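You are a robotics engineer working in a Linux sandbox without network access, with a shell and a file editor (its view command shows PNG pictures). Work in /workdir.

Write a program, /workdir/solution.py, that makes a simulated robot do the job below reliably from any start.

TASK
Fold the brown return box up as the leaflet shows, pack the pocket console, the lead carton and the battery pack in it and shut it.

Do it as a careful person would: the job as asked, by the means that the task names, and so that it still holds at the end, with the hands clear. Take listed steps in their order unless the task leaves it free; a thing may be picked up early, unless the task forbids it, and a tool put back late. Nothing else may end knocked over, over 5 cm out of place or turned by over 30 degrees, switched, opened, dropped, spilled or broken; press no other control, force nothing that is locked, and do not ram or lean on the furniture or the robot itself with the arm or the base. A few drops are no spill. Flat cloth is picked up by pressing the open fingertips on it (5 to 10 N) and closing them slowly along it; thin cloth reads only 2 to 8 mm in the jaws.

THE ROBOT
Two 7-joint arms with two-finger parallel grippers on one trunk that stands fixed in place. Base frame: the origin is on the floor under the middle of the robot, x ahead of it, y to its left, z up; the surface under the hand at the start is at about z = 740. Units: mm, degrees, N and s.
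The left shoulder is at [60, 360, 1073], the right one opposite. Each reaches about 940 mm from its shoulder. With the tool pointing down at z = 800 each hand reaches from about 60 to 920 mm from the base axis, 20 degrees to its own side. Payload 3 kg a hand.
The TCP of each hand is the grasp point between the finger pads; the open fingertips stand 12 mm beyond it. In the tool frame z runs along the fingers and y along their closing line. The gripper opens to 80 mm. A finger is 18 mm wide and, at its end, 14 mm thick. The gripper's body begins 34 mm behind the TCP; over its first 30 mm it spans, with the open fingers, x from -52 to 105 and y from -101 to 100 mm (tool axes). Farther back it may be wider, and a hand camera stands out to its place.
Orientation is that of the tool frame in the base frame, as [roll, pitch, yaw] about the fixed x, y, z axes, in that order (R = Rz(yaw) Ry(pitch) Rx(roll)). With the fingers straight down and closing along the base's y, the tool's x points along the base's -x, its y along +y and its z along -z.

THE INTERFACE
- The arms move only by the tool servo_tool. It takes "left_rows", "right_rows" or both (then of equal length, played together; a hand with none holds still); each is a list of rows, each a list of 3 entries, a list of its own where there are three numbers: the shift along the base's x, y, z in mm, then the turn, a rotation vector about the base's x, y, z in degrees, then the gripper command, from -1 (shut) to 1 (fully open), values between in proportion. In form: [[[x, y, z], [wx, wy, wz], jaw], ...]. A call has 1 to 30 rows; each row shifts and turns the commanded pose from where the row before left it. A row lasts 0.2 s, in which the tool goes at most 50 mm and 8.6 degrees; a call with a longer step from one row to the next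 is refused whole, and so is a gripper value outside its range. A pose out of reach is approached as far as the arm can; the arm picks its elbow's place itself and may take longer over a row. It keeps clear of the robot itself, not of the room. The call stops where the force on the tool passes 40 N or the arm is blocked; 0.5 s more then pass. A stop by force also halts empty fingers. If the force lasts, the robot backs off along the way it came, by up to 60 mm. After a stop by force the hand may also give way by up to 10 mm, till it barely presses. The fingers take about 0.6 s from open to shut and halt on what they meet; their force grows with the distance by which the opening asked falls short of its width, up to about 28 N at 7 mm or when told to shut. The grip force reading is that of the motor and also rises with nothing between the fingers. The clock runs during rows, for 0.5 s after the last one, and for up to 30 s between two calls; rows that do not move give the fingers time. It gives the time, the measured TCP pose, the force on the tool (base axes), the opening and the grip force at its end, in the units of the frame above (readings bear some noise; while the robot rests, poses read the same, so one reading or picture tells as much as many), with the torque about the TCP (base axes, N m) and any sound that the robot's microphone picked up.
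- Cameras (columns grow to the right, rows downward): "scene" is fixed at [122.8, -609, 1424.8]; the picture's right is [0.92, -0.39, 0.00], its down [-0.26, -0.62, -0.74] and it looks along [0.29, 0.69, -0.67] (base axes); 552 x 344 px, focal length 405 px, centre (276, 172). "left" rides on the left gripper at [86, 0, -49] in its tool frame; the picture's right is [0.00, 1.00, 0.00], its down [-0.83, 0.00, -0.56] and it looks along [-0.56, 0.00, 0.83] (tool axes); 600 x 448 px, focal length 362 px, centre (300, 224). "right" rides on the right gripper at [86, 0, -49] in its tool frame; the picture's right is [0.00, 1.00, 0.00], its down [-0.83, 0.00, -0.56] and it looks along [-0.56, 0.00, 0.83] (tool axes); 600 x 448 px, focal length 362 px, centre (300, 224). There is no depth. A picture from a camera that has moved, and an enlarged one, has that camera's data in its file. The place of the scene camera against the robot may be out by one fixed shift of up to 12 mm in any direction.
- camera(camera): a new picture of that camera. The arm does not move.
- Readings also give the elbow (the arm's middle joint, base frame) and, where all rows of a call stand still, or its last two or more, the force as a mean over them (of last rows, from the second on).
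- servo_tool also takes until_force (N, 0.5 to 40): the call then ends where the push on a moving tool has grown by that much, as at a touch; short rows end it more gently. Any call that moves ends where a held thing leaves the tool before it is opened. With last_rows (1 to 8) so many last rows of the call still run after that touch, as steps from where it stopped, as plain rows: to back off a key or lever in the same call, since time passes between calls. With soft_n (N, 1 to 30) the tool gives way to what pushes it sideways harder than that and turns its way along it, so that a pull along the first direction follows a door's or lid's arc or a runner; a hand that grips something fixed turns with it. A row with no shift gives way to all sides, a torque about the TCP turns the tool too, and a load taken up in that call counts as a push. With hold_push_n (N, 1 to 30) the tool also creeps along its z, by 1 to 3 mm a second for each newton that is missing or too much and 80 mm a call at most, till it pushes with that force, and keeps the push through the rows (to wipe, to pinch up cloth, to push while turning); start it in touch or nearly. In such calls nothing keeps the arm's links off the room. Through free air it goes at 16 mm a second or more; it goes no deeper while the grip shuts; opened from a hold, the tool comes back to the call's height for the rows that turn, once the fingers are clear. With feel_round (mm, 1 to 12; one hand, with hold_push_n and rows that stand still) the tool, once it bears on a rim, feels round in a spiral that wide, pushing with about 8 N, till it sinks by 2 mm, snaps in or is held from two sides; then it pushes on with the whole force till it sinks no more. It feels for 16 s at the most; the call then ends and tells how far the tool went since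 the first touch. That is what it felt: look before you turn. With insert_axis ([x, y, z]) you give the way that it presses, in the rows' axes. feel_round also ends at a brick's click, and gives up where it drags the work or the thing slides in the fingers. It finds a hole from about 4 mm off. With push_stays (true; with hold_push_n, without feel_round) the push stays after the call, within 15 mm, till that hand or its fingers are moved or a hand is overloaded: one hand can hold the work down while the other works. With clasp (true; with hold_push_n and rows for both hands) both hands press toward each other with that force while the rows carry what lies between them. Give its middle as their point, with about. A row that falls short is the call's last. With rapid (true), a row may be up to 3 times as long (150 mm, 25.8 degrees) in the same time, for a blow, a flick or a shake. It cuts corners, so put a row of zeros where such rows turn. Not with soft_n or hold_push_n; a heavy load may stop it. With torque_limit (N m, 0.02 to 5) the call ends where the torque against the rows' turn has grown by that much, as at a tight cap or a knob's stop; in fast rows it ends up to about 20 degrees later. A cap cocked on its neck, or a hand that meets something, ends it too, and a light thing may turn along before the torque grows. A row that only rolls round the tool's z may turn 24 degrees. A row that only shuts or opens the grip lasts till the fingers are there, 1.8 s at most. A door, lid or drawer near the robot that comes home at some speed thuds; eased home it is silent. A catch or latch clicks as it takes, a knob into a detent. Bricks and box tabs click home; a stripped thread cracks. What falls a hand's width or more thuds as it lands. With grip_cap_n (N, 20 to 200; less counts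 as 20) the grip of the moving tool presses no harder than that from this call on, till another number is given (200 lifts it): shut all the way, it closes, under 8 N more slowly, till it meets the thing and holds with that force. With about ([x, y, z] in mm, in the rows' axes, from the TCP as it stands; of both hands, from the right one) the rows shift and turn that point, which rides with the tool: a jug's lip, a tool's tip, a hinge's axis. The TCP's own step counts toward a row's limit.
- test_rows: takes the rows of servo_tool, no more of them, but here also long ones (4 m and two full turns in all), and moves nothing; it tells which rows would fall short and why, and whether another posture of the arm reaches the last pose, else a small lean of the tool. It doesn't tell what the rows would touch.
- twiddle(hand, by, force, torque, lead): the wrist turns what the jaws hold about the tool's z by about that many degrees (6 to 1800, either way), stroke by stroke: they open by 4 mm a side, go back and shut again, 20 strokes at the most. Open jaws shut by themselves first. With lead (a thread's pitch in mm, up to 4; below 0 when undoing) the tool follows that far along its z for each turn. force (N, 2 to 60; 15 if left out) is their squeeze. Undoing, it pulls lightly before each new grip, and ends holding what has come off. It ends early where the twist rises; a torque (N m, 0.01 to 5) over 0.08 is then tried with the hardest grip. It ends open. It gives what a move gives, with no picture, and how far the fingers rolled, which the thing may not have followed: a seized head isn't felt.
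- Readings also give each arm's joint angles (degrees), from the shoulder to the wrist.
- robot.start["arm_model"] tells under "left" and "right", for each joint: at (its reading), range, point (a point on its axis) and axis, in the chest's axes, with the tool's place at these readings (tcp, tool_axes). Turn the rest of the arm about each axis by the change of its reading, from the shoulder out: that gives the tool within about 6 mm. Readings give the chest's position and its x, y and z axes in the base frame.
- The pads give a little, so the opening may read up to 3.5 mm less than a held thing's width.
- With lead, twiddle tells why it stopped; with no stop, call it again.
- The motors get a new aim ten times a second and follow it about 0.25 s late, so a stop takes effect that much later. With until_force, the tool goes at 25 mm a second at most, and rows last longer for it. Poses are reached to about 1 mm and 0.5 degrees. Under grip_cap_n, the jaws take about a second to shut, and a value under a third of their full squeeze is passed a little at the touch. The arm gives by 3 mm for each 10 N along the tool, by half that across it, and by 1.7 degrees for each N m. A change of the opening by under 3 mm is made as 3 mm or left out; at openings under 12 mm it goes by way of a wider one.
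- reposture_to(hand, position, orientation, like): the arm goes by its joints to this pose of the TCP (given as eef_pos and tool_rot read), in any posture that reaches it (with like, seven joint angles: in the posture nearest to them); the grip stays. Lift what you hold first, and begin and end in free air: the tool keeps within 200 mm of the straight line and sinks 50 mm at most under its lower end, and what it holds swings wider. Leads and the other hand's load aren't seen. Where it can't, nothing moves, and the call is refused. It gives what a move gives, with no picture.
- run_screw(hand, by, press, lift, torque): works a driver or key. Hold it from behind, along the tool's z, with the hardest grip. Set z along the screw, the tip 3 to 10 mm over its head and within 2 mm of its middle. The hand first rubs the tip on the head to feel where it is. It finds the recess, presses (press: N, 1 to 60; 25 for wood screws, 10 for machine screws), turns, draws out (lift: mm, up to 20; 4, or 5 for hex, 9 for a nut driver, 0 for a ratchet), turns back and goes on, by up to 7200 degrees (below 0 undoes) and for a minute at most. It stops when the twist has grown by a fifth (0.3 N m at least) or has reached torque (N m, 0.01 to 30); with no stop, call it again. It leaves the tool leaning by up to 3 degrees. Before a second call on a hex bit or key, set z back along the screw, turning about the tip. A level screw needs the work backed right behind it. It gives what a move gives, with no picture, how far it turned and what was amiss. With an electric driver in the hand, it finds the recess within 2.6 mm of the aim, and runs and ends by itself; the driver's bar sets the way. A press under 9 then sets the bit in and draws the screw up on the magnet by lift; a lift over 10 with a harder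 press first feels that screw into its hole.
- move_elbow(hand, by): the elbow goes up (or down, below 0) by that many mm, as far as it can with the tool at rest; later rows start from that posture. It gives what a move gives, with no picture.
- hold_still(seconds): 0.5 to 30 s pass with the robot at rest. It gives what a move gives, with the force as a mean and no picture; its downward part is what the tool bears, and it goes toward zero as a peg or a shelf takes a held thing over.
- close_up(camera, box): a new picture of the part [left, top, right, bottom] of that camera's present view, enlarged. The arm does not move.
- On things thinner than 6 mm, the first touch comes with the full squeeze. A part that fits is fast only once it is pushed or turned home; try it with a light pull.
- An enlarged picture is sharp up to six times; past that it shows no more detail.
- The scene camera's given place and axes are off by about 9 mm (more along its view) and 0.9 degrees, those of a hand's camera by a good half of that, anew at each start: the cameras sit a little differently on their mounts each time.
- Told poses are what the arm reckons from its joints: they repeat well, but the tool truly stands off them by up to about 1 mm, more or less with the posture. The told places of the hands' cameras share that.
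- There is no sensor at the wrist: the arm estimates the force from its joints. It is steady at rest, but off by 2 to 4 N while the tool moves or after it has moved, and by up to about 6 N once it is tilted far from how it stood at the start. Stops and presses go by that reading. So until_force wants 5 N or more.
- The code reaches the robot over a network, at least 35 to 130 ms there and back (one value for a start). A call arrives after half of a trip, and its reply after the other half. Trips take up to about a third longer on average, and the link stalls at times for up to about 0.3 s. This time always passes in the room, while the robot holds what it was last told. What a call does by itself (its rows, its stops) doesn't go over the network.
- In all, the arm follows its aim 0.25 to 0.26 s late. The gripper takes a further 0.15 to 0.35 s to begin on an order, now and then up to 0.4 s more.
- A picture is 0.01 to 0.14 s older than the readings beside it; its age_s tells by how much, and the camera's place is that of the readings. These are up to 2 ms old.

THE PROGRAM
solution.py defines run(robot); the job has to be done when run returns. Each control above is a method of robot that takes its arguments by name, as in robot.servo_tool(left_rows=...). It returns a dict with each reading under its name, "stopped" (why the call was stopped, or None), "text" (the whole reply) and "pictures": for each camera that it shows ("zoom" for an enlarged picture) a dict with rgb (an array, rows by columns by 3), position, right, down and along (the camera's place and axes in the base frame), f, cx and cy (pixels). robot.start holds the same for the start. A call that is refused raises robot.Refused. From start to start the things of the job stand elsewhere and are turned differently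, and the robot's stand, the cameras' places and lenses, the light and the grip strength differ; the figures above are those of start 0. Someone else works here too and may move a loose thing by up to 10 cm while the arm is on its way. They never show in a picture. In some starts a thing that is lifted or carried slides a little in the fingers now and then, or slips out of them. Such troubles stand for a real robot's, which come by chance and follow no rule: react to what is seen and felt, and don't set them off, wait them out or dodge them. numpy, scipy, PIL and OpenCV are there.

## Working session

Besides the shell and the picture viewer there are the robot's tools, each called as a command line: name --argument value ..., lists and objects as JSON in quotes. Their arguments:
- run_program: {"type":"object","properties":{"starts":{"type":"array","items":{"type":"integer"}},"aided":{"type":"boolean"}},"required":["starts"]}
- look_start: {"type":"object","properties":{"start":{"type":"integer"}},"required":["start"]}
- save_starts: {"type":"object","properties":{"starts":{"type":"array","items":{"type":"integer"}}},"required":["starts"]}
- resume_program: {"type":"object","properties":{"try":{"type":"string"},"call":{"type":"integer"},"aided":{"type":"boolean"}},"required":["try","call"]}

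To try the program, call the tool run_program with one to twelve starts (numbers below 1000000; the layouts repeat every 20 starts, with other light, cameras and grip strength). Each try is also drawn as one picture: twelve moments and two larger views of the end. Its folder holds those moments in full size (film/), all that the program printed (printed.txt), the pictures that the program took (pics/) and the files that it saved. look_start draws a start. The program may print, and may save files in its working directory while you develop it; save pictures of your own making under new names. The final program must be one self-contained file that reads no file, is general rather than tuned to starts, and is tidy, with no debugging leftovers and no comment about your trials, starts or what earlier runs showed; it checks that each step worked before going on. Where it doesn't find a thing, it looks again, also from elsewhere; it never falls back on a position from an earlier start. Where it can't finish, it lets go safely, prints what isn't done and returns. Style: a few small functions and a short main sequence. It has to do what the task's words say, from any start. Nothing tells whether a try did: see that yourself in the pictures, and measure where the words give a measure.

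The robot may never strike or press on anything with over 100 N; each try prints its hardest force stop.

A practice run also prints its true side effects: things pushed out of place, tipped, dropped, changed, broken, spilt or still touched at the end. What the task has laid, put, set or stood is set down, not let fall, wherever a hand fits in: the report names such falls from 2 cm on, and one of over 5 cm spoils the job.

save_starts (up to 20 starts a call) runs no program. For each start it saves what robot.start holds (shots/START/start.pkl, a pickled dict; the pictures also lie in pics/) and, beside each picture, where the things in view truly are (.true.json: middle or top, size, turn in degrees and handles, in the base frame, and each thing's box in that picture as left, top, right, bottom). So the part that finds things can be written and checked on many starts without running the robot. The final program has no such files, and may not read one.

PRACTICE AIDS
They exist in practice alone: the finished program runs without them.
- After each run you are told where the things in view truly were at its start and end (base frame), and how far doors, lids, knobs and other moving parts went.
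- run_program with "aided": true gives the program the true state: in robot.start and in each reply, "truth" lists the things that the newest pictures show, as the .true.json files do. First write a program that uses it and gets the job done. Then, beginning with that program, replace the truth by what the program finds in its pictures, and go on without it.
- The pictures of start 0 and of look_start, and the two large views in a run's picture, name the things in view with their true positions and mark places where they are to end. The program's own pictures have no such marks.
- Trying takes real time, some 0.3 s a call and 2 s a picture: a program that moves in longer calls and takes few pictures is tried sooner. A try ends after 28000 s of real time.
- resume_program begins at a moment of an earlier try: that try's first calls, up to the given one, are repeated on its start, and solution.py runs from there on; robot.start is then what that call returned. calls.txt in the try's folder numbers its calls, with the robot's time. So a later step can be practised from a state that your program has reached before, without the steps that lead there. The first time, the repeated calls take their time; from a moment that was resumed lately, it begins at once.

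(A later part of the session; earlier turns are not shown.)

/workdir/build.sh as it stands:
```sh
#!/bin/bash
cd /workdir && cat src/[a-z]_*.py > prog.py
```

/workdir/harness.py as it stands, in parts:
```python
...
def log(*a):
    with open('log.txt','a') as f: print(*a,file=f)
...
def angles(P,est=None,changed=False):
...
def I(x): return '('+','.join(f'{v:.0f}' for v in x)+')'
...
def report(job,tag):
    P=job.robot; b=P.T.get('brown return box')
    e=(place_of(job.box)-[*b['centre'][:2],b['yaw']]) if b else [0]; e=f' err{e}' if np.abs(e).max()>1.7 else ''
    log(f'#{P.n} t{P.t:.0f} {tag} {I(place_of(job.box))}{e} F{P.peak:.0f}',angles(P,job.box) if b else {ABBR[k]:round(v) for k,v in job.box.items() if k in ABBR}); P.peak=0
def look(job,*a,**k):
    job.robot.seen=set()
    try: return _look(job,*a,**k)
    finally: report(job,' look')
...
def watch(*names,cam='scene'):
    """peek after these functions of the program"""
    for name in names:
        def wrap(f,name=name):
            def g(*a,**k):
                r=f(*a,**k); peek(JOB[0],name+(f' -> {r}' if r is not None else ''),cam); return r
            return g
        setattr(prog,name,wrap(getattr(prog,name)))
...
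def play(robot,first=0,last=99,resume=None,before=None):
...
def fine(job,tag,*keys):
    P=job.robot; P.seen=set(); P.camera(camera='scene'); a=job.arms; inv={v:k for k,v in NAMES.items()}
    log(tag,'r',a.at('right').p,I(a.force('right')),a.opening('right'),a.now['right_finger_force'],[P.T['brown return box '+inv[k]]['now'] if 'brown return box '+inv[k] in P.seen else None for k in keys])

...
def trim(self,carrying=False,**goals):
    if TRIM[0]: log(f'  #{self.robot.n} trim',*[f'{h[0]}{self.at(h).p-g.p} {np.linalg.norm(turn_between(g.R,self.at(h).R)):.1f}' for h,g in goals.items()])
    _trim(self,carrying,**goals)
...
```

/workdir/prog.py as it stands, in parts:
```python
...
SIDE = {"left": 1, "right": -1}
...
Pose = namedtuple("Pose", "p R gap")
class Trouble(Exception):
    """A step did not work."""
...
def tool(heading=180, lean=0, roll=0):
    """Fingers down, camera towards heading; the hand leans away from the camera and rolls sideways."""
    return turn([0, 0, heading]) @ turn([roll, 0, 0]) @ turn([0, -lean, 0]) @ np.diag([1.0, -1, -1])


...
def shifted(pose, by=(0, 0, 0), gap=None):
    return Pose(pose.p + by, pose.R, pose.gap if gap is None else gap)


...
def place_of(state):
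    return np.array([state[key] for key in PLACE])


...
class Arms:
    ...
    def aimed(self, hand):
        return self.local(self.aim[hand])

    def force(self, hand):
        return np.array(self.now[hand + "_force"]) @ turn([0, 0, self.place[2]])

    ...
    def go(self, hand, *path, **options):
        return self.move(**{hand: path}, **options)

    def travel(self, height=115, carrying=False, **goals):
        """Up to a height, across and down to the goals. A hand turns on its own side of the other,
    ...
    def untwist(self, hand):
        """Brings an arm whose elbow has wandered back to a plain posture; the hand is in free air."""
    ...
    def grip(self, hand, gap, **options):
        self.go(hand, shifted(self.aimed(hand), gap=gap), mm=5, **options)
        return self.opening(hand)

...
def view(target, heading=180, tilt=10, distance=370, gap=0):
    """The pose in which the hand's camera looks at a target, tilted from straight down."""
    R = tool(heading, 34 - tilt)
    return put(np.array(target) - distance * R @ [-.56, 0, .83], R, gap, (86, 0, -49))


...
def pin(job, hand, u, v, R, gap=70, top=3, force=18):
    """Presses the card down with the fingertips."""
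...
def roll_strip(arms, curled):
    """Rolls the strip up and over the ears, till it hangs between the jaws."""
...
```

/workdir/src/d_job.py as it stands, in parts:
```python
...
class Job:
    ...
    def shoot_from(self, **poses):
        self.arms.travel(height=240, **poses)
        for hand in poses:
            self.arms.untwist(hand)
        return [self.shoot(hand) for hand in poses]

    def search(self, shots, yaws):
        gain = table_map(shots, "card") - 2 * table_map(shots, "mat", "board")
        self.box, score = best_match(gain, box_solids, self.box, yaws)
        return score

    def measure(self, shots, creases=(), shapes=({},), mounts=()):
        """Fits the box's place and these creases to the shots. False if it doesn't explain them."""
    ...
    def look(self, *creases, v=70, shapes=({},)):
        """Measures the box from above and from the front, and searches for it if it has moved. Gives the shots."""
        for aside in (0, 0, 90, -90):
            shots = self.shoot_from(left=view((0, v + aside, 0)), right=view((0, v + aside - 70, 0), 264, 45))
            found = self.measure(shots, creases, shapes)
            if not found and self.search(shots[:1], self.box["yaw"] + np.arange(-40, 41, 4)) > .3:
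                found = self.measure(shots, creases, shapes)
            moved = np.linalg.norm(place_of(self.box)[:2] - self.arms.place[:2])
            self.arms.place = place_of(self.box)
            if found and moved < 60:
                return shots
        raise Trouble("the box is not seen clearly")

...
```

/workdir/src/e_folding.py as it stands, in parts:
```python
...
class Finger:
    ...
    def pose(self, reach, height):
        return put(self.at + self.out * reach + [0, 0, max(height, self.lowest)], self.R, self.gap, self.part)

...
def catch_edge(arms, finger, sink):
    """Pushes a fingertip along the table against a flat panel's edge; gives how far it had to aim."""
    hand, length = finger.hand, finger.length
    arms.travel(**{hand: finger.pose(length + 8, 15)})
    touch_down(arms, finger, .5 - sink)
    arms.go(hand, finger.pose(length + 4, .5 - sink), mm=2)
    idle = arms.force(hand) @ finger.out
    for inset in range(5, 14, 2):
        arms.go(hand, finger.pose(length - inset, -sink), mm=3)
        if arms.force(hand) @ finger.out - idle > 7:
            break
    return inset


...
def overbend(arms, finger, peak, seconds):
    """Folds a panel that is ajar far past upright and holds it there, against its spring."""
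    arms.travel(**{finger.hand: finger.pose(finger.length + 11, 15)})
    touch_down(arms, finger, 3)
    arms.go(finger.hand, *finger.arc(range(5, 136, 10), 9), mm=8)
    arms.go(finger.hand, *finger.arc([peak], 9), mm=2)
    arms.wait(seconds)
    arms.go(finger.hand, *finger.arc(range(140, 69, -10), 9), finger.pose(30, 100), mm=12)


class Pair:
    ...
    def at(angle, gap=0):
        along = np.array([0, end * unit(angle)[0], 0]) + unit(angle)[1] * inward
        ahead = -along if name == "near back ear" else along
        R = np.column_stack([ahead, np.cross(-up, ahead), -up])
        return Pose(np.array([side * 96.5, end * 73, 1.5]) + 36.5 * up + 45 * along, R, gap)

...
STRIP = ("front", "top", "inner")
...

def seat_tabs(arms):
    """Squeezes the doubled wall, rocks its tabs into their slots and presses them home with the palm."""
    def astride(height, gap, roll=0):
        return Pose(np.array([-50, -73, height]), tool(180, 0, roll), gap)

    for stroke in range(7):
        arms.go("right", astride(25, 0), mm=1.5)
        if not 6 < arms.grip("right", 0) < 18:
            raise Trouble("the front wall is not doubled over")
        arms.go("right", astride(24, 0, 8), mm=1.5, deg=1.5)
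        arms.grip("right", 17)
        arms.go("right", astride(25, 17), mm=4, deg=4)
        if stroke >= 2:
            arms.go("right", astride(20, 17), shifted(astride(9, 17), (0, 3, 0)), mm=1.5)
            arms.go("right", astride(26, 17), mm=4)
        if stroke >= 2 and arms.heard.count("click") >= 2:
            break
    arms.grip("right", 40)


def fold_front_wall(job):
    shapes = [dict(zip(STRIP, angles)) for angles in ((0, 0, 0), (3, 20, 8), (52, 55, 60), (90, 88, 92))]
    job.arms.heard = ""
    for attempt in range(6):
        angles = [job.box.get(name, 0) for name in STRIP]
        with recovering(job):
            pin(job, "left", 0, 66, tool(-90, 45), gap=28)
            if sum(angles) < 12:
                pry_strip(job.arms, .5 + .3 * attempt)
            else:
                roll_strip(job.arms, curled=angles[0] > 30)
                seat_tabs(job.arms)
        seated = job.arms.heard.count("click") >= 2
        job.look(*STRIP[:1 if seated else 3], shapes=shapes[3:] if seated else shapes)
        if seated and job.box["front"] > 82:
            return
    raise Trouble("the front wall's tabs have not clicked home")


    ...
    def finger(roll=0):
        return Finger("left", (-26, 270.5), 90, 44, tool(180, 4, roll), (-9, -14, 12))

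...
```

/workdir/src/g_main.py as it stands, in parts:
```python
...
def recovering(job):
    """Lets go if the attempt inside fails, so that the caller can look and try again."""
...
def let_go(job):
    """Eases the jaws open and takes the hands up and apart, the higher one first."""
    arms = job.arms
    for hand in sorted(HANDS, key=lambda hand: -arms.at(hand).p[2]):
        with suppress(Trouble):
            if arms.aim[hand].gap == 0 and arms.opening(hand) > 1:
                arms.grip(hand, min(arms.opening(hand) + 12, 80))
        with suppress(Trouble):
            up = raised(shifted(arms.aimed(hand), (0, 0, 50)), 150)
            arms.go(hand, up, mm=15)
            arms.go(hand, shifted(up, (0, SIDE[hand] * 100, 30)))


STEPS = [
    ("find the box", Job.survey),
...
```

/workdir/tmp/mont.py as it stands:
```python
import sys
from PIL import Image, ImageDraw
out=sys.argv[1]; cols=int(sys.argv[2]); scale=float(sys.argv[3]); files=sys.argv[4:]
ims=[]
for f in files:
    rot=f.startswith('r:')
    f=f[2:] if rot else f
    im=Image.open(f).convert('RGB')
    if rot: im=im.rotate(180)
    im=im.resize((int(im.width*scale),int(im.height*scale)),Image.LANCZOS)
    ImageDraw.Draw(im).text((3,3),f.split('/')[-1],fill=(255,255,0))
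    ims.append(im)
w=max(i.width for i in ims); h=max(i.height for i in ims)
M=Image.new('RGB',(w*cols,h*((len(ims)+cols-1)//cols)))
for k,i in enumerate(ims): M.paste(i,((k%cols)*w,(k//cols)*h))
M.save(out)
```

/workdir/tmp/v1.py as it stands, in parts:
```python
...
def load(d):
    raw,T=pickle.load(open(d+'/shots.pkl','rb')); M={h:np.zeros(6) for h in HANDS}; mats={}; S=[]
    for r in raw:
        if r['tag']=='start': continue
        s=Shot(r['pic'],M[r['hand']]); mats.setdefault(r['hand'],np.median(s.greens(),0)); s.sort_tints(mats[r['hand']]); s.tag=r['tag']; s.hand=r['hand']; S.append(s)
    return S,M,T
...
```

```bash
cd /workdir && python3 - <<'E'
import json,glob
f=sorted(glob.glob('shots/0/pics/*true.json'))[0] if glob.glob('shots/0/pics/*true.json') else sorted(glob.glob('shots/0/**/*true.json',recursive=True))[0]
d=json.load(open(f))
d=d if isinstance(d,list) else d.get('things',d)
for t in d:
    if any(k in t['name'] for k in ('top','inner','front wall','leaflet')) or t['name']=='brown return box': print(t)
E
for r in 064 065 068; do for d in runs/${r}_*; do echo $d; cut -c1-150 $d/log.txt | tail -22; done; done
```

```text
{'name': 'brown return box', 'centre': [416.0, 124.0, 741.0], 'size': [193.0, 153.0, 3.0], 'yaw': -13.0, 'tilt': 0, 'foot_top_z': [740.0, 743.0]}
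{'name': 'box leaflet', 'centre': [769.0, 80.0, 873.0], 'size': [420.0, 193.0, 265.0], 'yaw': -90.0, 'tilt': 0, 'foot_top_z': [740.0, 1005.0], 'box': [0, 141, 410, 448]}
{'name': 'brown return box inner wall', 'centre': [381.0, -32.0, 741.0], 'handles': [[378.0, -48.0, 741.0]], 'moves': 'turns', 'axis': [-0.98, 0.22, 0.0], 'pivot': [387.0, -7.0, 741.0], 'now': -0.0, 'shut_open': [90.0, 0.0]}
{'name': 'brown return box wall top', 'centre': [388.0, -4.0, 741.0], 'moves': 'turns', 'axis': [-0.98, 0.22, 0.0], 'pivot': [388.0, 0.0, 741.0], 'now': -0.0, 'shut_open': [90.0, 0.0]}
runs/064_start36
  #144 CLOSE hands 198 table 7 <fold_front_wall:806/pin:602>
  #149 stopped in row 3 (right hand): the force on the tool passed its limit at 40 N (the readings are <fold_front_wall:807/roll_front_wall:773/catch_
  #150 CLOSE hands 122 table 7 <fold_front_wall:807/roll_front_wall:773/catch_edge:636>
#153 roll_front_wall:774 l:(2,71,18) F(2,5,26) o28 r:(-50,-174,61) F(-2,-9,3) o0 ns=87 fs=90 nfe=84 ffe=84 nbe=83 fbe=84 front=3 top=36 inner=15 (2,3)
#155 roll_front_wall:775 l:(2,71,18) F(2,5,27) o28 r:(-50,-207,48) F(1,1,1) o0 front=0 top=13 inner=2 (2,3)
#160 roll_front_wall:777 l:(2,70,18) F(2,4,26) o28 r:(-50,-76,61) F(0,-3,4) o55 fs=87 nfe=94 ffe=92 front=91 top=56 inner=11 (2,3)
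#162 roll_front_wall:779 l:(2,70,18) F(2,4,27) o28 r:(-52,-59,34) F(0,-1,3) o34 nfe=90 ffe=90 front=89 top=69 inner=75 (2,3)
  #163 stopped in row 2 (right hand): the held thing left the tool; the commanded pose is now the meas <fold_front_wall:807/roll_front_wall:781> [1.2,
  #164 CLOSE hands 11 table 7 <fold_front_wall:807/roll_front_wall:781>
#165 roll_front_wall:781 l:(2,70,18) F(2,6,24) o28 r:(-51,-66,32) F(-3,0,2) o22 inner=93 (2,2)
#167 seat_tabs:789 l:(3,70,18) F(4,5,23) o28 r:(-50,-72,32) F(0,3,0) o9 inner=111 (2,1)
#169 seat_tabs:790 l:(3,69,18) F(3,5,24) o28 r:(-50,-72,32) F(2,4,0) o9  (2,1)
#171 seat_tabs:793 l:(2,69,18) F(3,4,24) o28 r:(-50,-73,32) F(2,4,-0) o14 top=65 (2,1)
#173 seat_tabs:794 l:(2,69,17) F(4,4,23) o28 r:(-50,-72,22) F(-2,0,13) o14  (2,1)
#175 seat_tabs:795 l:(2,69,17) F(4,4,23) o28 r:(-50,-73,22) F(-5,-3,15) o9 top=70 (2,1)
#177 seat_tabs:796 l:(2,69,17) F(3,3,24) o28 r:(-50,-72,22) F(0,2,1) o14 top=66 (2,-0)
#179 seat_tabs:797 l:(2,69,17) F(4,4,23) o28 r:(-50,-72,22) F(-6,-0,20) o14 top=69 inner=107 (2,-0)
#181 seat_tabs:798 l:(2,69,17) F(4,3,23) o28 r:(-50,-72,22) F(-6,-0,20) o14  (2,-0)
#183 seat_tabs:799 l:(2,69,17) F(3,3,24) o28 r:(-49,-73,30) F(-2,2,0) o41 top=61 inner=96 (2,-0)
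  #184 CLOSE hands 11 table 7 <fold_front_wall:810/look:451>
#186 t370  look [453. 117.  -1.] err[ 0.2 -6.9  0.4] F27 nfe=86 ffe=86 nbe=82(87) front=52(58) top=38(88) inner=65(92)
FAILED the front wall's tabs have not clicked home
runs/065_start36
#145 gap 11 10.9 l:(2,69,17) F(3,4,24) o28 r:(-50,-72,29) F(1,3,1) o11 ns=88 fs=88 nfe=90 ffe=90 nbe=83 fbe=84 front=90 top=65 inner=113 (2,1)
#147 z 19 l:(2,69,17) F(4,4,23) o28 r:(-50,-72,22) F(-5,-1,11) o11  (2,1)
#149 z 15 l:(2,69,17) F(4,4,23) o28 r:(-50,-72,22) F(-4,-2,17) o11 top=68 inner=110 (2,1)
#152 gap 10 9.6 l:(2,69,18) F(3,3,24) o28 r:(-49,-73,28) F(-0,0,-1) o10 top=64 inner=115 (2,-0)
#154 z 19 l:(2,69,18) F(3,3,23) o28 r:(-50,-73,22) F(-2,-3,10) o10  (2,-0)
#156 z 15 l:(2,69,18) F(3,3,23) o28 r:(-49,-72,22) F(-4,-5,18) o10 top=67 inner=111 (2,-0)
#159 gap 12 12.2 l:(2,68,18) F(3,3,24) o28 r:(-50,-72,28) F(-1,3,-0) o12 top=63 (2,-0)
#161 z 19 l:(2,68,18) F(3,3,23) o28 r:(-49,-72,22) F(-4,-1,9) o12 top=65 (2,-0)
#163 z 15 l:(2,68,18) F(3,3,23) o28 r:(-49,-72,22) F(-5,-2,16) o12 top=68 inner=108 (2,-0)
#165 z 12 l:(2,68,18) F(4,3,22) o28 r:(-49,-72,22) F(-7,-5,24) o12  (2,-0)
#167 open l:(2,68,18) F(3,3,24) o28 r:(-50,-72,30) F(0,2,1) o40 top=59 inner=97 (2,-0)
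== 4 end at call 167
runs/068_start36
start r [-51.  -72.2  32.7] (1,-0,3) 9.1 30.8 [90.0, 70.6, 109.5]
open r [-51.2 -72.5  31.7] (0,-0,-0) 16.1 0.0 [89.8, 69.6, 108.7]
low pinch r [-51.3 -72.6  24.5] (-2,-1,-0) 9.1 31.3 [90.0, 69.9, 110.2]
roll5 r [-51.1 -72.7  25.5] (-2,1,4) 9.6 32.0 [90.5, 73.1, 107.1]
roll0 r [-50.9 -73.   24.7] (-2,-3,2) 9.1 30.3 [90.0, 70.4, 109.7]
open r [-50.9 -72.   24.7] (-1,-2,1) 30.2 0.1 [89.8, 69.6, 108.7]
above r [-51.3 -68.7  70.5] (0,-0,-1) 0.0 22.7 [89.8, 69.6, 108.6]
press 66 r [-50.5 -68.2  68.3] (-1,-1,5) 0.0 23.5 [89.8, 69.6, 108.5]
press 63 r [-49.7 -67.3  67. ] (-1,-1,9) 0.0 23.0 [89.8, 69.7, 108.4]
press 60 r [-49.7 -67.2  66.8] (-1,-2,16) 0.0 23.2 [89.8, 69.7, 108.3]
press 58 r [-49.7 -67.1  66.6] (-3,-3,21) 0.0 23.1 [89.8, 69.8, 108.2]
up r [-51.  -69.3  89.5] (0,-2,2) 0.0 23.1 [89.7, 69.7, 108.3]
== 4 end at call 168
```

```bash
cd /workdir && cat >> harness.py <<'E'

def snap(job,k):
    P=job.robot
    pickle.dump({**{a:b for a,b in job.__dict__.items() if a not in('robot','arms')},'n':P.n,'aim':job.arms.aim,'start':{a:b for a,b in P.start.items() if a not in('pictures','truth')}},open(f'job{k}.pkl','wb'))
    log('snap',k,'at',P.n)
E
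cat > solution.py <<'E'
import sys; sys.path.insert(0,'/workdir')
from harness import *
import harness
def run(robot):
    K=('front','top','inner')
    def test(job):
        job.robot.n=161
        a=job.arms; job.look(*K)
        pin(job, "left", 0, 66, tool(-90, 45), gap=28); log(a.force('left'))
        roll_strip(a,False); fine(job,'rolled',*K); snap(job,3)
        def astride(height, gap, roll=0): return Pose(np.array([-50, -73, height]), tool(180, 0, roll), gap)
        a.go("right", astride(25, 22), mm=2); a.grip('right',10.5); fine(job,'g10.5',*K)
        for z in (20,16,13,10):
            a.go("right", astride(z, 10.5), mm=1.5); fine(job,f'palm{z}',*K)
        a.grip('right',0); fine(job,'sq',*K)
        for r in (4,8,12,0):
            a.go("right", astride(11, 0, r), mm=1.5, deg=1.5); fine(job,f'roll{r}',*K)
        a.grip('right',17); fine(job,'open',*K)
        a.go("right", astride(26, 17), mm=4); fine(job,'up',*K); log(a.force('left'))
    play(robot,4,4,'081_start1',test)
E
```

```text
(no output)
```

resume_program --try "081_start1" --call 160 --aided true

```text
start 1: the program ran to its end; ended at 399 s after 49 calls; force stops 0; side effects: parcel is still touched; parcel inner is still touched; picture: runs/083_start1/film.png
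truly, at the start (base frame, mm): brown return box middle [436.0, 36.0, 741.0], turned 3.0 degrees; pocket console middle [572.0, -422.0, 757.0], turned -9.0 degrees; brown return box inside top [436.0, 38.0, 743.0], turned 3.0 degrees; lead carton middle [590.0, -334.0, 758.0], turned -16.0 degrees; battery pack middle [608.0, -251.0, 756.0], turned -6.0 degrees; order board middle [588.0, -344.0, 744.0], turned -12.0 degrees; brown return box back wall middle [431.0, 139.0, 741.0], turned to -0.0 degrees (shut 90.0, open 0.0); brown return box left side middle [314.0, 30.0, 741.0], turned to -0.0 degrees (shut 90.0, open 0.0); brown return box front wall middle [441.0, -66.0, 741.0], turned to -0.0 degrees (shut 90.0, open 0.0); brown return box left back ear middle [309.0, 132.0, 741.0], turned to 0.0 degrees (shut 90.0, open 0.0); brown return box wall top middle [443.0, -95.0, 741.0], turned to -0.0 degrees (shut 90.0, open 0.0); brown return box left front ear middle [319.0, -72.0, 741.0], turned to -0.0 degrees (shut 90.0, open 0.0); brown return box right side middle [558.0, 43.0, 741.0], turned to 0.0 degrees (shut 90.0, open 0.0); brown return box inner wall middle [444.0, -123.0, 741.0], turned to -0.0 degrees (shut 90.0, open 0.0); brown return box right back ear middle [553.0, 144.0, 741.0], turned to 0.0 degrees (shut 90.0, open 0.0); brown return box right front ear middle [563.0, -60.0, 741.0], turned to -0.0 degrees (shut 90.0, open 0.0)
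truly, at the end (base frame, mm): brown return box middle [448.0, 36.0, 741.0], turned -3.0 degrees; pocket console middle [572.0, -422.0, 757.0], turned -9.0 degrees; brown return box inside top [448.0, 38.0, 743.0], turned -3.0 degrees; lead carton middle [590.0, -334.0, 758.0], turned -16.0 degrees; battery pack middle [608.0, -251.0, 756.0], turned -6.0 degrees; brown return box left front ear middle [377.0, -34.0, 768.0], turned to 89.5 degrees (shut 90.0, open 0.0); brown return box back wall middle [453.0, 138.0, 741.0], turned to 0.0 degrees (shut 90.0, open 0.0); brown return box front wall middle [444.0, -41.0, 767.0], turned to 89.2 degrees (shut 90.0, open 0.0); brown return box inner wall middle [445.0, -31.0, 770.0], turned to 102.5 degrees (shut 90.0, open 0.0); brown return box wall top middle [445.0, -38.0, 794.0], turned to 68.1 degrees (shut 90.0, open 0.0); brown return box left back ear middle [383.0, 116.0, 768.0], turned to 83.1 degrees (shut 90.0, open 0.0); brown return box right back ear middle [520.0, 109.0, 768.0], turned to 84.2 degrees (shut 90.0, open 0.0); brown return box left side middle [351.0, 40.0, 767.0], turned to 88.4 degrees (shut 90.0, open 0.0); brown return box right side middle [545.0, 32.0, 767.0], turned to 88.4 degrees (shut 90.0, open 0.0); brown return box right front ear middle [512.0, -40.0, 768.0], turned to 89.5 degrees (shut 90.0, open 0.0); brown return box lid middle [457.0, 235.0, 741.0], turned to -0.0 degrees (shut 90.0, open 0.0)
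truly, parts that move: brown return box back wall turns from 90 (shut) to 0 (open) degrees: -0 at the start, -0 to -0 on the way, 0 at the end; brown return box left side turns from 90 (shut) to 0 (open) degrees: -0 at the start, -0 to 88.4 on the way, 88.4 at the end; brown return box front wall turns from 90 (shut) to 0 (open) degrees: -0 at the start, -0 to 90.6 on the way, 89.2 at the end; brown return box left back ear turns from 90 (shut) to 0 (open) degrees: 0 at the start, 0 to 83.3 on the way, 83.1 at the end; brown return box wall top turns from 90 (shut) to 0 (open) degrees: -0 at the start, -0 to 72.5 on the way, 68.1 at the end; brown return box left front ear turns from 90 (shut) to 0 (open) degrees: -0 at the start, -0 to 93.6 on the way, 89.5 at the end; brown return box right side turns from 90 (shut) to 0 (open) degrees: 0 at the start, 0 to 91.4 on the way, 88.4 at the end; brown return box inner wall turns from 90 (shut) to 0 (open) degrees: -0 at the start, -0 to 109.1 on the way, 102.5 at the end
```

```bash
cd /workdir && ./l 200 40
```

```text
/workdir/runs/083_start1
#167 t339  look (446,37,-3) F4 ns=85 fs=91 top=31(20)
[-6.2  0.8 22.2]
rolled r [-50.3 -66.2  33. ] (-4,-2,2) 22.4 2.0 [88.5, 69.2, 90.9]
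snap 3 at 183
 #184 r:left-tool <>
g10.5 r [-50.3 -73.8  24.8] (1,-4,-1) 11.2 3.4 [89.8, 69.5, 107.6]
palm20 r [-49.7 -73.3  22.3] (-1,-4,5) 11.5 3.9 [90.0, 69.4, 107.6]
palm16 r [-49.6 -73.2  22.2] (-1,-6,15) 11.9 4.7 [90.0, 69.5, 107.4]
palm13 r [-49.6 -73.2  22.2] (-3,-8,24) 11.9 4.7 [90.0, 69.5, 107.3]
palm10 r [-49.6 -73.   22.2] (-5,-10,32) 11.9 5.1 [90.1, 69.5, 107.3]
sq r [-49.6 -73.4  22.1] (-5,-12,33) 11.5 25.6 [89.7, 70.1, 106.9]
roll4 r [-49.5 -73.2  22.2] (-5,-15,27) 11.2 25.0 [90.6, 69.1, 108.2]
roll8 r [-49.4 -73.1  22.2] (-7,-12,28) 12.2 24.9 [90.6, 69.0, 108.6]
roll12 r [-49.3 -72.9  22. ] (-4,-13,32) 13.3 24.9 [90.6, 68.9, 109.1]
roll0 r [-49.1 -74.2  21.9] (-4,-12,30) 9.4 25.3 [90.0, 71.0, 109.1]
open r [-49.3 -73.1  22.6] (-2,1,2) 17.5 0.3 [89.5, 66.4, 106.5]
up r [-49.7 -72.1  26.6] (1,1,-1) 17.8 1.3 [89.2, 68.1, 102.5]
[ 0.   1.4 19.4]
== 4 end at call 209
```

```bash
cd /workdir && cat > solution.py <<'E'
import sys; sys.path.insert(0,'/workdir')
from harness import *
import harness
def run(robot):
    K=('front','top','inner')
    def test(job):
        a=job.arms
        def astride(height, gap, roll=0): return Pose(np.array([-50, -73, height]), tool(180, 0, roll), gap)
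        a.go("right", astride(25, 22), mm=2); a.grip('right',7.5); fine(job,'g7.5',*K)
        for z in (20,16,13,10):
            a.go("right", astride(z, 7.5), mm=1.5); fine(job,f'palm{z}',*K)
        a.grip('right',0); fine(job,'sq',*K)
        for r in (4,8,12,0):
            a.go("right", astride(11, 0, r), mm=1.5, deg=1.5); fine(job,f'roll{r}',*K)
        a.grip('right',17); fine(job,'open',*K)
        a.go("right", astride(26, 17), mm=4); fine(job,'up',*K); log(a.force('left'))
    play(robot,3,3,'083_start1',test)
E
```

```text
(no output)
```

resume_program --try "083_start1" --call 183 --aided true

```text
start 1: the program ran to its end; ended at 401 s after 27 calls; force stops 0; side effects: parcel is still touched; parcel left back ear is still touched; picture: runs/084_start1/film.png
truly, at the start (base frame, mm): brown return box middle [436.0, 36.0, 741.0], turned 3.0 degrees; pocket console middle [572.0, -422.0, 757.0], turned -9.0 degrees; brown return box inside top [436.0, 38.0, 743.0], turned 3.0 degrees; lead carton middle [590.0, -334.0, 758.0], turned -16.0 degrees; battery pack middle [608.0, -251.0, 756.0], turned -6.0 degrees; order board middle [588.0, -344.0, 744.0], turned -12.0 degrees; brown return box back wall middle [431.0, 139.0, 741.0], turned to -0.0 degrees (shut 90.0, open 0.0); brown return box left side middle [314.0, 30.0, 741.0], turned to -0.0 degrees (shut 90.0, open 0.0); brown return box front wall middle [441.0, -66.0, 741.0], turned to -0.0 degrees (shut 90.0, open 0.0); brown return box left back ear middle [309.0, 132.0, 741.0], turned to 0.0 degrees (shut 90.0, open 0.0); brown return box wall top middle [443.0, -95.0, 741.0], turned to -0.0 degrees (shut 90.0, open 0.0); brown return box left front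 ear middle [319.0, -72.0, 741.0], turned to -0.0 degrees (shut 90.0, open 0.0); brown return box right side middle [558.0, 43.0, 741.0], turned to 0.0 degrees (shut 90.0, open 0.0); brown return box inner wall middle [444.0, -123.0, 741.0], turned to -0.0 degrees (shut 90.0, open 0.0); brown return box right back ear middle [553.0, 144.0, 741.0], turned to 0.0 degrees (shut 90.0, open 0.0); brown return box right front ear middle [563.0, -60.0, 741.0], turned to -0.0 degrees (shut 90.0, open 0.0)
truly, at the end (base frame, mm): brown return box middle [448.0, 36.0, 741.0], turned -3.0 degrees; pocket console middle [572.0, -422.0, 757.0], turned -9.0 degrees; brown return box inside top [448.0, 38.0, 743.0], turned -3.0 degrees; lead carton middle [590.0, -334.0, 758.0], turned -16.0 degrees; battery pack middle [608.0, -251.0, 756.0], turned -6.0 degrees; brown return box left front ear middle [377.0, -34.0, 768.0], turned to 89.6 degrees (shut 90.0, open 0.0); brown return box back wall middle [453.0, 138.0, 741.0], turned to 0.0 degrees (shut 90.0, open 0.0); brown return box inner wall middle [445.0, -34.0, 768.0], turned to 91.6 degrees (shut 90.0, open 0.0); brown return box front wall middle [444.0, -41.0, 767.0], turned to 89.4 degrees (shut 90.0, open 0.0); brown return box wall top middle [445.0, -38.0, 793.0], turned to 87.6 degrees (shut 90.0, open 0.0); brown return box right back ear middle [520.0, 109.0, 767.0], turned to 84.2 degrees (shut 90.0, open 0.0); brown return box left back ear middle [383.0, 116.0, 767.0], turned to 83.1 degrees (shut 90.0, open 0.0); brown return box left side middle [351.0, 40.0, 767.0], turned to 89.0 degrees (shut 90.0, open 0.0); brown return box right side middle [545.0, 31.0, 767.0], turned to 89.2 degrees (shut 90.0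, open 0.0); brown return box right front ear middle [512.0, -41.0, 767.0], turned to 89.6 degrees (shut 90.0, open 0.0); brown return box lid middle [458.0, 235.0, 742.0], turned to -0.0 degrees (shut 90.0, open 0.0)
truly, parts that move: brown return box back wall turns from 90 (shut) to 0 (open) degrees: -0 at the start, -0 to -0 on the way, 0 at the end; brown return box left side turns from 90 (shut) to 0 (open) degrees: -0 at the start, -0 to 89.1 on the way, 89 at the end; brown return box front wall turns from 90 (shut) to 0 (open) degrees: -0 at the start, -0 to 90.5 on the way, 89.4 at the end; brown return box left back ear turns from 90 (shut) to 0 (open) degrees: 0 at the start, 0 to 83.3 on the way, 83.1 at the end; brown return box wall top turns from 90 (shut) to 0 (open) degrees: -0 at the start, -0 to 88.1 on the way, 87.6 at the end; brown return box left front ear turns from 90 (shut) to 0 (open) degrees: -0 at the start, -0 to 93.6 on the way, 89.6 at the end; brown return box right side turns from 90 (shut) to 0 (open) degrees: 0 at the start, 0 to 91.4 on the way, 89.2 at the end; brown return box inner wall turns from 90 (shut) to 0 (open) degrees: -0 at the start, -0 to 110.3 on the way, 91.6 at the end
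```

```bash
cd /workdir && ./l 200 40
```

```text
/workdir/runs/084_start1
 #185 r:left-tool <>
g7.5 r [-50.2 -74.2  25.8] (-1,-2,2) 9.4 3.7 [90.1, 69.4, 110.3]
palm20 r [-50.1 -74.2  22.1] (1,-4,7) 9.4 3.8 [90.2, 70.4, 109.2]
palm16 r [-49.6 -74.   21.6] (-1,-8,16) 9.4 6.0 [90.3, 75.6, 104.3]
palm13 r [-49.6 -73.9  21.3] (-2,-8,21) 9.8 7.3 [90.3, 78.1, 101.5]
 #195 heard: click, click <>
palm10 r [-49.5 -73.6  21.1] (-4,-11,30) 10.1 7.6 [90.4, 79.6, 99.6]
sq r [-49.8 -74.1  20.8] (-4,-11,31) 9.4 24.8 [90.4, 80.8, 99.7]
roll4 r [-49.7 -74.2  20.7] (-3,-12,27) 9.4 24.4 [90.5, 83.0, 97.5]
roll8 r [-49.7 -74.   20.4] (-2,-12,24) 10.5 25.3 [90.5, 86.0, 94.5]
roll12 r [-49.8 -73.6  20.2] (-4,-12,25) 11.9 25.1 [90.5, 88.0, 92.5]
roll0 r [-49.6 -74.   20.1] (-1,-8,26) 9.4 24.8 [89.9, 88.1, 92.5]
open r [-49.8 -74.5  20.2] (1,-1,-1) 17.5 0.0 [89.4, 87.7, 91.5]
up r [-50.2 -73.1  26.7] (0,-1,-1) 17.5 0.0 [89.4, 87.6, 91.6]
[-0.9  2.4 20.9]
== 3 end at call 210
```

```bash
cd /workdir && python3 - <<'E'
import re
p='src/e_folding.py'; s=open(p).read()
a=s.index('def seat_tabs'); b=s.index('def fold_front_wall')
s=s[:a]+'''def seat_tabs(arms):
    """Closes the doubled wall lightly, presses its tabs into their slots with the palm and rocks them home."""
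    def astride(height, gap, roll=0):
        return Pose(np.array([-50, -73, height]), tool(180, 0, roll), gap)

    for gap in (7, 6, 7.5, 5):
        arms.go("right", astride(26, 20), mm=3)
        arms.trim(right=astride(26, 20))
        if not 6 < arms.grip("right", gap) < 18:
            raise Trouble("the front wall is not doubled over")
        arms.go("right", astride(11.5, gap), mm=1.5)
        arms.grip("right", 0)
        arms.go("right", astride(11.5, 0, 12), astride(11.5, 0), mm=1.5, deg=1.5)
        arms.grip("right", 20)
        if arms.heard.count("click") >= 2:
            break
    arms.go("right", astride(26, 20), astride(30, 40), mm=4)


'''+s[b:]
open(p,'w').write(s)
E
./build.sh; for d in runs/081_start*; do echo "### $d"; sed 's/ look / /' $d/log.txt | cut -c1-150 | sed -n '/== 4/,$p' | head -30; done
cat > solution.py <<'E'
import sys; sys.path.insert(0,'/workdir')
from harness import *
import harness
def run(robot):
    import json
    watch('seat_tabs')
    play(robot,4,99,'081_start0',lambda job: job.look(*STRIP))
E
```

```text
### runs/081_start0
== 4 fold the front wall from call 182
#199 t397  (468,275,-9) F22 top=29(14) inner=4(18)
  #211 stopped in row 8 (right hand): the held thing left the tool; the commanded pose is now the meas <fold_front_wall:862/roll_strip:828> [0.4, 1.1,
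  #213 stopped in row 2 (right hand): the held thing left the tool; the commanded pose is now the meas <fold_front_wall:862/roll_strip:829> [0.2, 1.5,
  #253 stopped in row 1 (left hand): the force on the tool passed its limit at 40 N (the readings are  <fold_front_wall:863/seat_tabs:838> [0.1, 0.3, 
#265 t517  (470,280,-9) F38 fs=88(92) ffe=86 nbe=82(86) front=52 top=41 inner=67
  #276 stopped in row 4 (left hand): the force on the tool passed its limit at 40 N (the readings are  <fold_front_wall:863/seat_tabs:838> [0.2, 1.7, 
#327 t624  (472,286,-10) F38 inner=69(62)
  #338 stopped in row 3 (right hand): the held thing left the tool; the commanded pose is now the meas <fold_front_wall:862/roll_strip:829> [0.0, 0.4,
#390 t734  (473,291,-10) F37 
#453 t842  (475,295,-11) F36 
  #464 stopped in row 7 (right hand): the held thing left the tool; the commanded pose is now the meas <fold_front_wall:862/roll_strip:828> [-0.6, 0.9
  #472 stopped in row 1 (left hand): the force on the tool passed its limit at 43 N (the readings are  <fold_front_wall:863/seat_tabs:838> [-1.1, 0.6,
#518 t953  (476,302,-11) F36 
FAILED the front wall's tabs have not clicked home
### runs/081_start1
== 4 fold the front wall from call 143
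#160 t333  (446,37,-3) F21 top=31(22)
  #174 stopped in row 3 (right hand): the held thing left the tool; the commanded pose is now the meas <fold_front_wall:862/roll_strip:829> [-1.0, 0.9
  #191 stopped in row 12 (right hand): the force on the tool passed its limit at 42 N (the readings ar <fold_front_wall:863/seat_tabs:845> [-2.2, 1.9,
  #192 stopped in row 12 (right hand): the force on the tool passed its limit at 44 N (the readings ar <fold_front_wall:863/seat_tabs:845> [-1.2, 0.7,
  #193 stopped in row 5 (right hand): the held thing left the tool; the commanded pose is now the meas <fold_front_wall:863/seat_tabs:845> [-1.5, 0.7,
  #196 stopped in row 1 (left hand): the force on the tool passed its limit at 40 N (the readings are  <fold_front_wall:863/seat_tabs:838> [-1.4, 0.4,
  #209 stopped in row 12 (right hand): the force on the tool passed its limit at 43 N (the readings ar <fold_front_wall:863/seat_tabs:845> [-1.1, 1.9,
  #210 stopped in row 12 (right hand): the force on the tool passed its limit at 42 N (the readings ar <fold_front_wall:863/seat_tabs:845> [-1.8, 1.7,
  #211 stopped in row 5 (right hand): the held thing left the tool; the commanded pose is now the meas <fold_front_wall:863/seat_tabs:845> [-1.8, 0.0,
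#234 t472  (447,35,-2) F38 fs=89(92) ffe=86 nbe=81(74) front=52 top=42(49) inner=70(62)
  #244 <fold_front_wall:862/roll_strip:828>
    J [15.3, 28.7, 9.2, 137.0, 96.4, 37.5, 19.6] [163.3, -57.3, -111.7, 129.3, 97.7, -33.3, -71.3]
PRINT Looking again: the right hand fell short
  #245 stopped in row 4 (left hand): the force on the tool passed its limit at 43 N (the readings are  <fold_front_wall:857/recovering:1122/let_go:113
  #248 <fold_front_wall:865/look:478>
    J [4.7, -13.7, 0.0, 148.5, 52.1, 61.2, 51.9] [163.9, -27.6, -118.0, 119.0, 164.7, -32.5, -126.6]
#248 t505  (447,35,-2) err[-1.9 -2.4  0.3] F25 nbe=83(74) front=48(51)
FAILED the right hand fell short
### runs/081_start2
== 4 fold the front wall from call 157
#174 t362  (551,228,-3) F23 top=31(17)
  #195 stopped in row 1 (left hand): the force on the tool passed its limit at 40 N (the readings are  <fold_front_wall:863/seat_tabs:838> [1.1, 0.0, 
  #208 stopped in row 1 (left hand): the force on the tool passed its limit at 40 N (the readings are  <fold_front_wall:863/seat_tabs:838> [-0.6, -0.2
  #215 stopped in row 5 (right hand): the held thing left the tool; the commanded pose is now the meas <fold_front_wall:863/seat_tabs:846> [-0.8, -0.2
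  #223 stopped in row 5 (right hand): the held thing left the tool; the commanded pose is now the meas <fold_front_wall:863/seat_tabs:846> [0.6, 0.4, 
  #230 stopped in row 12 (left hand): the force on the tool passed its limit at 40 N (the readings are <fold_front_wall:863/seat_tabs:845> [-1.9, -0.2
  #231 stopped in row 10 (left hand): the force on the tool passed its limit at 41 N (the readings are <fold_front_wall:863/seat_tabs:845> [-1.6, -0.4
#246 t493  (547,222,-3) F32 fs=89(92) ffe=86 front=52 top=40(47) inner=71(63)
  #259 stopped in row 3 (right hand): the held thing left the tool; the commanded pose is now the meas <fold_front_wall:862/roll_strip:829> [-1.4, 0.0
#311 t604  (547,227,-2) F35 
  #319 stopped in row 4 (right hand): the held thing left the tool; the commanded pose is now the meas <fold_front_wall:862/roll_strip:825> [0.2, -1.3
  #325 stopped in row 3 (left hand): the force on the tool passed its limit at 40 N (the readings are  <fold_front_wall:863/seat_tabs:838> [-0.1, -1.5
  #331 stopped in row 1 (left hand): the force on the tool passed its limit at 40 N (the readings are  <fold_front_wall:863/seat_tabs:838> [-0.5, 0.3,
  #337 stopped in row 1 (left hand): the force on the tool passed its limit at 40 N (the readings are  <fold_front_wall:863/seat_tabs:838> [0.1, -0.2,
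  #366 stopped in row 1 (left hand): the force on the tool passed its limit at 40 N (the readings are  <fold_front_wall:863/seat_tabs:838> [0.4, -0.1,
#378 t717  (549,224,-0) F33 nbe=82
  #388 stopped in row 3 (right hand): the held thing left the tool; the commanded pose is now the meas <fold_front_wall:862/roll_strip:829> [-1.7, 0.0
#440 t827  (550,226,1) F35 
  #447 stopped in row 4 (right hand): the held thing left the tool; the commanded pose is now the meas <fold_front_wall:862/roll_strip:825> [1.3, -0.5
  #463 stopped in row 1 (left hand): the force on the tool passed its limit at 40 N (the readings are  <fold_front_wall:863/seat_tabs:838> [1.7, -0.3,
#504 t934  (548,232,4) F37 fbe=81
FAILED the front wall's tabs have not clicked home
### runs/081_start3
== 4 fold the front wall from call 160
#178 t358  (590,222,-10) F22 top=30(19)
  #192 stopped in row 3 (right hand): the held thing left the tool; the commanded pose is now the meas <fold_front_wall:862/roll_strip:829> [-0.6, 0.8
  #209 heard: click, click <fold_front_wall:863/seat_tabs:845>
#216 t431  (593,223,-9) err[2.2 0.5 0.6] F30 ns=89 fs=89(92) nfe=90(86) ffe=90(86) front=90 top=84(88) inner=95(92)
== 5 make room for the lid from call 216
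#226 t451  (566,87,6) err[2.2 0.4 0.1] F2 
== 6 crease the flap from call 226
#256 t510  (569,87,7) err[ 2.1 -0.1  0.6] F24 flap=55
== 7 crease the wings from call 256
  #261 <fold_wings:893/stand_up:731/pry_up:673/catch_edge:660>
    J [-26.7, 36.2, 26.9, 128.7, 14.4, 17.7, 78.3] [56.6, 33.8, 1.2, 102.9, 9.4, 35.7, -45.1]
PRINT Looking again: the right hand fell short
  #262 <fold_wings:893/stand_up:725/recovering:1122/let_go:1134>
    J [-26.7, 36.3, 26.9, 128.7, 14.4, 17.7, 78.3] [56.5, 33.7, 1.3, 102.9, 9.5, 35.8, -45.2]
#269 t533  (569,87,6) err[2.  0.3 0.4] F22 
  #273 <fold_wings:893/stand_up:731/pry_up:673/catch_edge:660>
    J [-26.0, 36.1, 26.3, 128.3, 15.2, 18.4, 77.4] [57.6, 34.0, 0.0, 102.5, 10.7, 36.0, -45.8]
PRINT Looking again: the right hand fell short
  #274 <fold_wings:893/stand_up:725/recovering:1122/let_go:1134>
    J [-26.0, 36.1, 26.2, 128.3, 15.2, 18.4, 77.4] [57.7, 32.9, 0.0, 102.6, 10.4, 37.0, -45.4]
#281 t555  (569,87,7) err[2.  0.3 0.5] F22 
  #285 <fold_wings:893/stand_up:731/pry_up:673/catch_edge:660>
    J [-25.1, 35.9, 25.6, 128.4, 16.2, 18.3, 77.0] [58.6, 33.8, -1.3, 102.7, 11.7, 36.2, -46.9]
PRINT Looking again: the right hand fell short
  #286 <fold_wings:893/stand_up:725/recovering:1122/let_go:1134>
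    J [-25.1, 35.9, 25.6, 128.4, 16.2, 18.3, 77.0] [58.6, 33.4, -1.2, 102.9, 11.7, 36.3, -47.0]
#293 t576  (569,87,7) err[2.3 0.2 0.5] F22 
  #297 <fold_wings:893/stand_up:731/pry_up:673/catch_edge:660>
    J [-23.5, 35.4, 24.2, 128.3, 18.6, 18.4, 75.2] [59.3, 33.8, -2.1, 102.6, 12.4, 36.4, -47.1]
```

```bash
cd /workdir && python3 - <<'E'
def sub(p,a,b,n=1):
    s=open(p).read(); assert s.count(a)>=1,(p,a); open(p,'w').write(s.replace(a,b) if n==0 else s.replace(a,b,n))
sub('src/e_folding.py','''                roll_strip(job.arms, curled=angles[0] > 30)
''','''                roll_strip(job.arms, curled=angles[0] > 30)
                job.arms.go("left", shifted(job.arms.aimed("left"), (0, 0, 14)), mm=5)
''')
sub('src/e_folding.py','arms.travel(**{hand: finger.pose(length + 8, 15)})','arms.travel(height=80, **{hand: finger.pose(length + 8, 15)})')
sub('src/e_folding.py','arms.travel(**{finger.hand: finger.pose(finger.length + 11, 15)})','arms.travel(height=80, **{finger.hand: finger.pose(finger.length + 11, 15)})')
sub('src/g_main.py','''            arms.go(hand, shifted(up, (0, SIDE[hand] * 100, 30)))
''','''            arms.go(hand, shifted(up, (0, SIDE[hand] * 100, 30)))
        if arms.at(hand).p[2] > 140:
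            arms.untwist(hand)
''')
sub('src/d_job.py','''            shots = self.shoot_from(left=view((0, v + aside, 0)), right=view((0, v + aside - 70, 0), 264, 45))
            found = self.measure(shots, creases, shapes)
            if not found and self.search(shots[:1], self.box["yaw"] + np.arange(-40, 41, 4)) > .3:
                found = self.measure(shots, creases, shapes)
            moved = np.linalg.norm(place_of(self.box)[:2] - self.arms.place[:2])
            self.arms.place = place_of(self.box)
            if found and moved < 60:
                return shots
''','''            with recovering(self):
                shots = self.shoot_from(left=view((0, v + aside, 0)), right=view((0, v + aside - 70, 0), 264, 45))
                found = self.measure(shots, creases, shapes)
                if not found and self.search(shots[:1], self.box["yaw"] + np.arange(-40, 41, 4)) > .3:
                    found = self.measure(shots, creases, shapes)
                moved = np.linalg.norm(place_of(self.box)[:2] - self.arms.place[:2])
                self.arms.place = place_of(self.box)
                if found and moved < 60:
                    return shots
''')
sub('harness.py',"P.peak=0\ndef look","P.peak=0\n    if JLOG[0]: log('   J',I(job.arms.now['left_joint angles']),I(job.arms.now['right_joint angles']))\nJLOG=[0]\ndef look")
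E
./build.sh; python3 - <<'E'
import pickle
s=pickle.load(open('/workdir/shots/0/start.pkl','rb'))
print(s['arm_model']['left']['range'])
E
```

```text
[[-164.0, 164.0], [-99.0, 99.0], [-164.0, 164.0], [6.0, 174.0], [-164.0, 164.0], [-33.0, 179.0], [-209.0, 119.0]]
```

resume_program --try "081_start0" --call 199 --aided true

```text
start 0: the program ran to its end; ended at 709 s after 152 calls; force stops 2, the hardest at 40 N; side effects: parcel lid is still touched; picture: runs/085_start0/film.png
truly, at the start (base frame, mm): brown return box middle [416.0, 124.0, 741.0], turned -13.0 degrees; pocket console middle [365.0, -288.0, 757.0], turned -9.0 degrees; brown return box inside top [417.0, 126.0, 743.0], turned -13.0 degrees; lead carton middle [384.0, -200.0, 758.0], turned -16.0 degrees; battery pack middle [403.0, -117.0, 756.0], turned -6.0 degrees; box leaflet middle [769.0, 80.0, 873.0], turned -90.0 degrees; order board middle [382.0, -209.0, 744.0], turned -12.0 degrees; brown return box right back ear middle [558.0, 196.0, 741.0], turned to 0.0 degrees (shut 90.0, open 0.0); brown return box right lid wing middle [570.0, 297.0, 741.0], turned to 0.0 degrees (shut 90.0, open 0.0); brown return box right side middle [536.0, 97.0, 741.0], turned to 0.0 degrees (shut 90.0, open 0.0); brown return box back wall middle [439.0, 224.0, 741.0], turned to -0.0 degrees (shut 90.0, open 0.0); brown return box lid middle [460.0, 318.0, 741.0], turned to 0.0 degrees (shut 90.0, open 0.0); brown return box inner wall middle [381.0, -32.0, 741.0], turned to -0.0 degrees (shut 90.0, open 0.0); brown return box right front ear middle [513.0, -3.0, 741.0], turned to -0.0 degrees (shut 90.0, open 0.0); brown return box wall top middle [388.0, -4.0, 741.0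], turned to -0.0 degrees (shut 90.0, open 0.0); yellow cloth middle [749.0, -363.0, 766.0], its own corners [[750.0, -381.0, 741.0], [741.0, -258.0, 741.0], [727.0, -443.0, 755.0], [770.0, -477.0, 741.0]], 20% lying open
truly, at the end (base frame, mm): brown return box middle [446.0, 172.0, 742.0], turned 4.0 degrees; pocket console middle [365.0, -288.0, 757.0], turned -9.0 degrees; brown return box inside top [446.0, 174.0, 743.0], turned 4.0 degrees; lead carton middle [384.0, -200.0, 758.0], turned -16.0 degrees; battery pack middle [403.0, -117.0, 756.0], turned -6.0 degrees; brown return box lid middle [432.0, 371.0, 741.0], turned to 0.0 degrees (shut 90.0, open 0.0); brown return box left lid wing middle [323.0, 367.0, 751.0], turned to 30.2 degrees (shut 90.0, open 0.0); brown return box back wall middle [439.0, 274.0, 742.0], turned to -0.0 degrees (shut 90.0, open 0.0); brown return box lid flap middle [426.0, 454.0, 759.0], turned to 55.3 degrees (shut 90.0, open 0.0); brown return box left back ear middle [372.0, 243.0, 768.0], turned to 83.9 degrees (shut 90.0, open 0.0); brown return box right back ear middle [509.0, 253.0, 768.0], turned to 83.1 degrees (shut 90.0, open 0.0); brown return box right lid wing middle [543.0, 382.0, 742.0], turned to 0.3 degrees (shut 90.0, open 0.0); brown return box left side middle [349.0, 165.0, 767.0], turned to 88.8 degrees (shut 90.0, open 0.0); brown return box right side middle [543.0, 179.0, 767.0], turned to 88.9 degrees (shut 90.0, open 0.0); brown return box inner wall middle [451.0, 103.0, 769.0], turned to 99.7 degrees (shut 90.0, open 0.0); brown return box left front ear middle [383.0, 94.0, 768.0], turned to 89.6 degrees (shut 90.0, open 0.0)
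truly, parts that move: brown return box right back ear turns from 90 (shut) to 0 (open) degrees: 0 at the start, -55 to 145.1 on the way, 83.1 at the end; brown return box right lid wing turns from 90 (shut) to 0 (open) degrees: 0 at the start, 0 to 0.3 on the way, 0.3 at the end; brown return box right side turns from 90 (shut) to 0 (open) degrees: 0 at the start, 0 to 154.3 on the way, 88.9 at the end; brown return box back wall turns from 90 (shut) to 0 (open) degrees: -0 at the start, -0.8 to 0.2 on the way, -0 at the end; brown return box lid turns from 90 (shut) to 0 (open) degrees: 0 at the start, 0 to 0.5 on the way, 0 at the end; brown return box inner wall turns from 90 (shut) to 0 (open) degrees: -0 at the start, -0 to 109.4 on the way, 99.7 at the end; brown return box right front ear turns from 90 (shut) to 0 (open) degrees: -0 at the start, -57.2 to 144.8 on the way, 89.6 at the end; brown return box wall top turns from 90 (shut) to 0 (open) degrees: -0 at the start, -0.1 to 81 on the way, 79.4 at the end
```

```bash
cd /workdir && ./ll 1
```

```text
#### 085_start0
#187 t401  (468,275,-9) F3 ns=85(88) fs=91 top=29(12) inner=4(20)
=4 @187| #209 heard: click, click <seat_tabs:845>|#212 seat_tabs l:(1,68,23) F(-1,0,-1) o28 r:(-50,-74,29) F(0,1,-1) o40 ns=89 fs=89 nfe=90 ffe=90 front=90 top=81 inner=98 (0,1)|#217 t464  (470,277,-8) F25 
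=5 @217|#227 t486  (439,172,4) F3 
=6 @227|#257 t549  (441,172,4) F24 flap=55
=7 @257|#279 t590  (446,173,4) F20 | #287 the left wrist leant on something, up to 26 N l:the arm was blocked (hand on something outside) <pry_up:674/catch_edge:661>|PRINT Looking again: a move was stopped: stopped in row 13 (left hand): the arm was blocked (han| #289 the left wrist leant on something, up to 34 N l:JOLT40 <let_go:1136>|#296 t625  (446,173,4) F24 | #303 the left wrist leant on something, up to 28 N l:the arm was blocked (hand on something outside) <pry_up:674/catch_edge:661>|PRINT Looking again: a move was stopped: stopped in row 12 (left hand): the arm was blocked (han| #304 the left wrist leant on something, up to 21 N l:the arm was blocked <let_go:1135>|#311 t659  (446,173,4) F22 | #318 the left wrist leant on something, up to 32 N l:the arm was blocked <pry_up:674/catch_edge:661>|PRINT Looking again: a move was stopped: stopped in row 12 (left hand): the arm was blocked; the| #319 the left wrist leant on something, up to 25 N l:the arm was blocked <let_go:1135>|#326 t692  (447,173,4) F21 | #333 the left wrist leant on something, up to 28 N l:the arm was blocked (hand on something outside) <pry_up:674/catch_edge:661>|PRINT Looking again: a move was stopped: stopped in row 13 (left hand): the arm was blocked (han|#334 gave up l:(55,440,184) F(-1,0,-0) o80 r:(-40,181,18) F(3,1,2) o59 nw=30 (-1,-1)|
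```

```bash
cd /workdir && ls runs/085_start0/pics | tail -5; sed -n 1,5p runs/085_start0/printed.txt; grep -n "leant" runs/085_start0/log.txt | head -2; python3 tmp/mont.py tmp/m.png 2 1.3 $(ls runs/085_start0/pics/*scene.png | tail -1) start0/pics/000_scene.png
```

```text
391_left.png
392_right.json
392_right.png
401_scene.json
401_scene.png
12: #287 the left wrist leant on something, up to 26 N l:the arm was blocked (hand on something outside) <pry_up:674/catch_edge:661>
14: #289 the left wrist leant on something, up to 34 N l:JOLT40 <let_go:1136>
```

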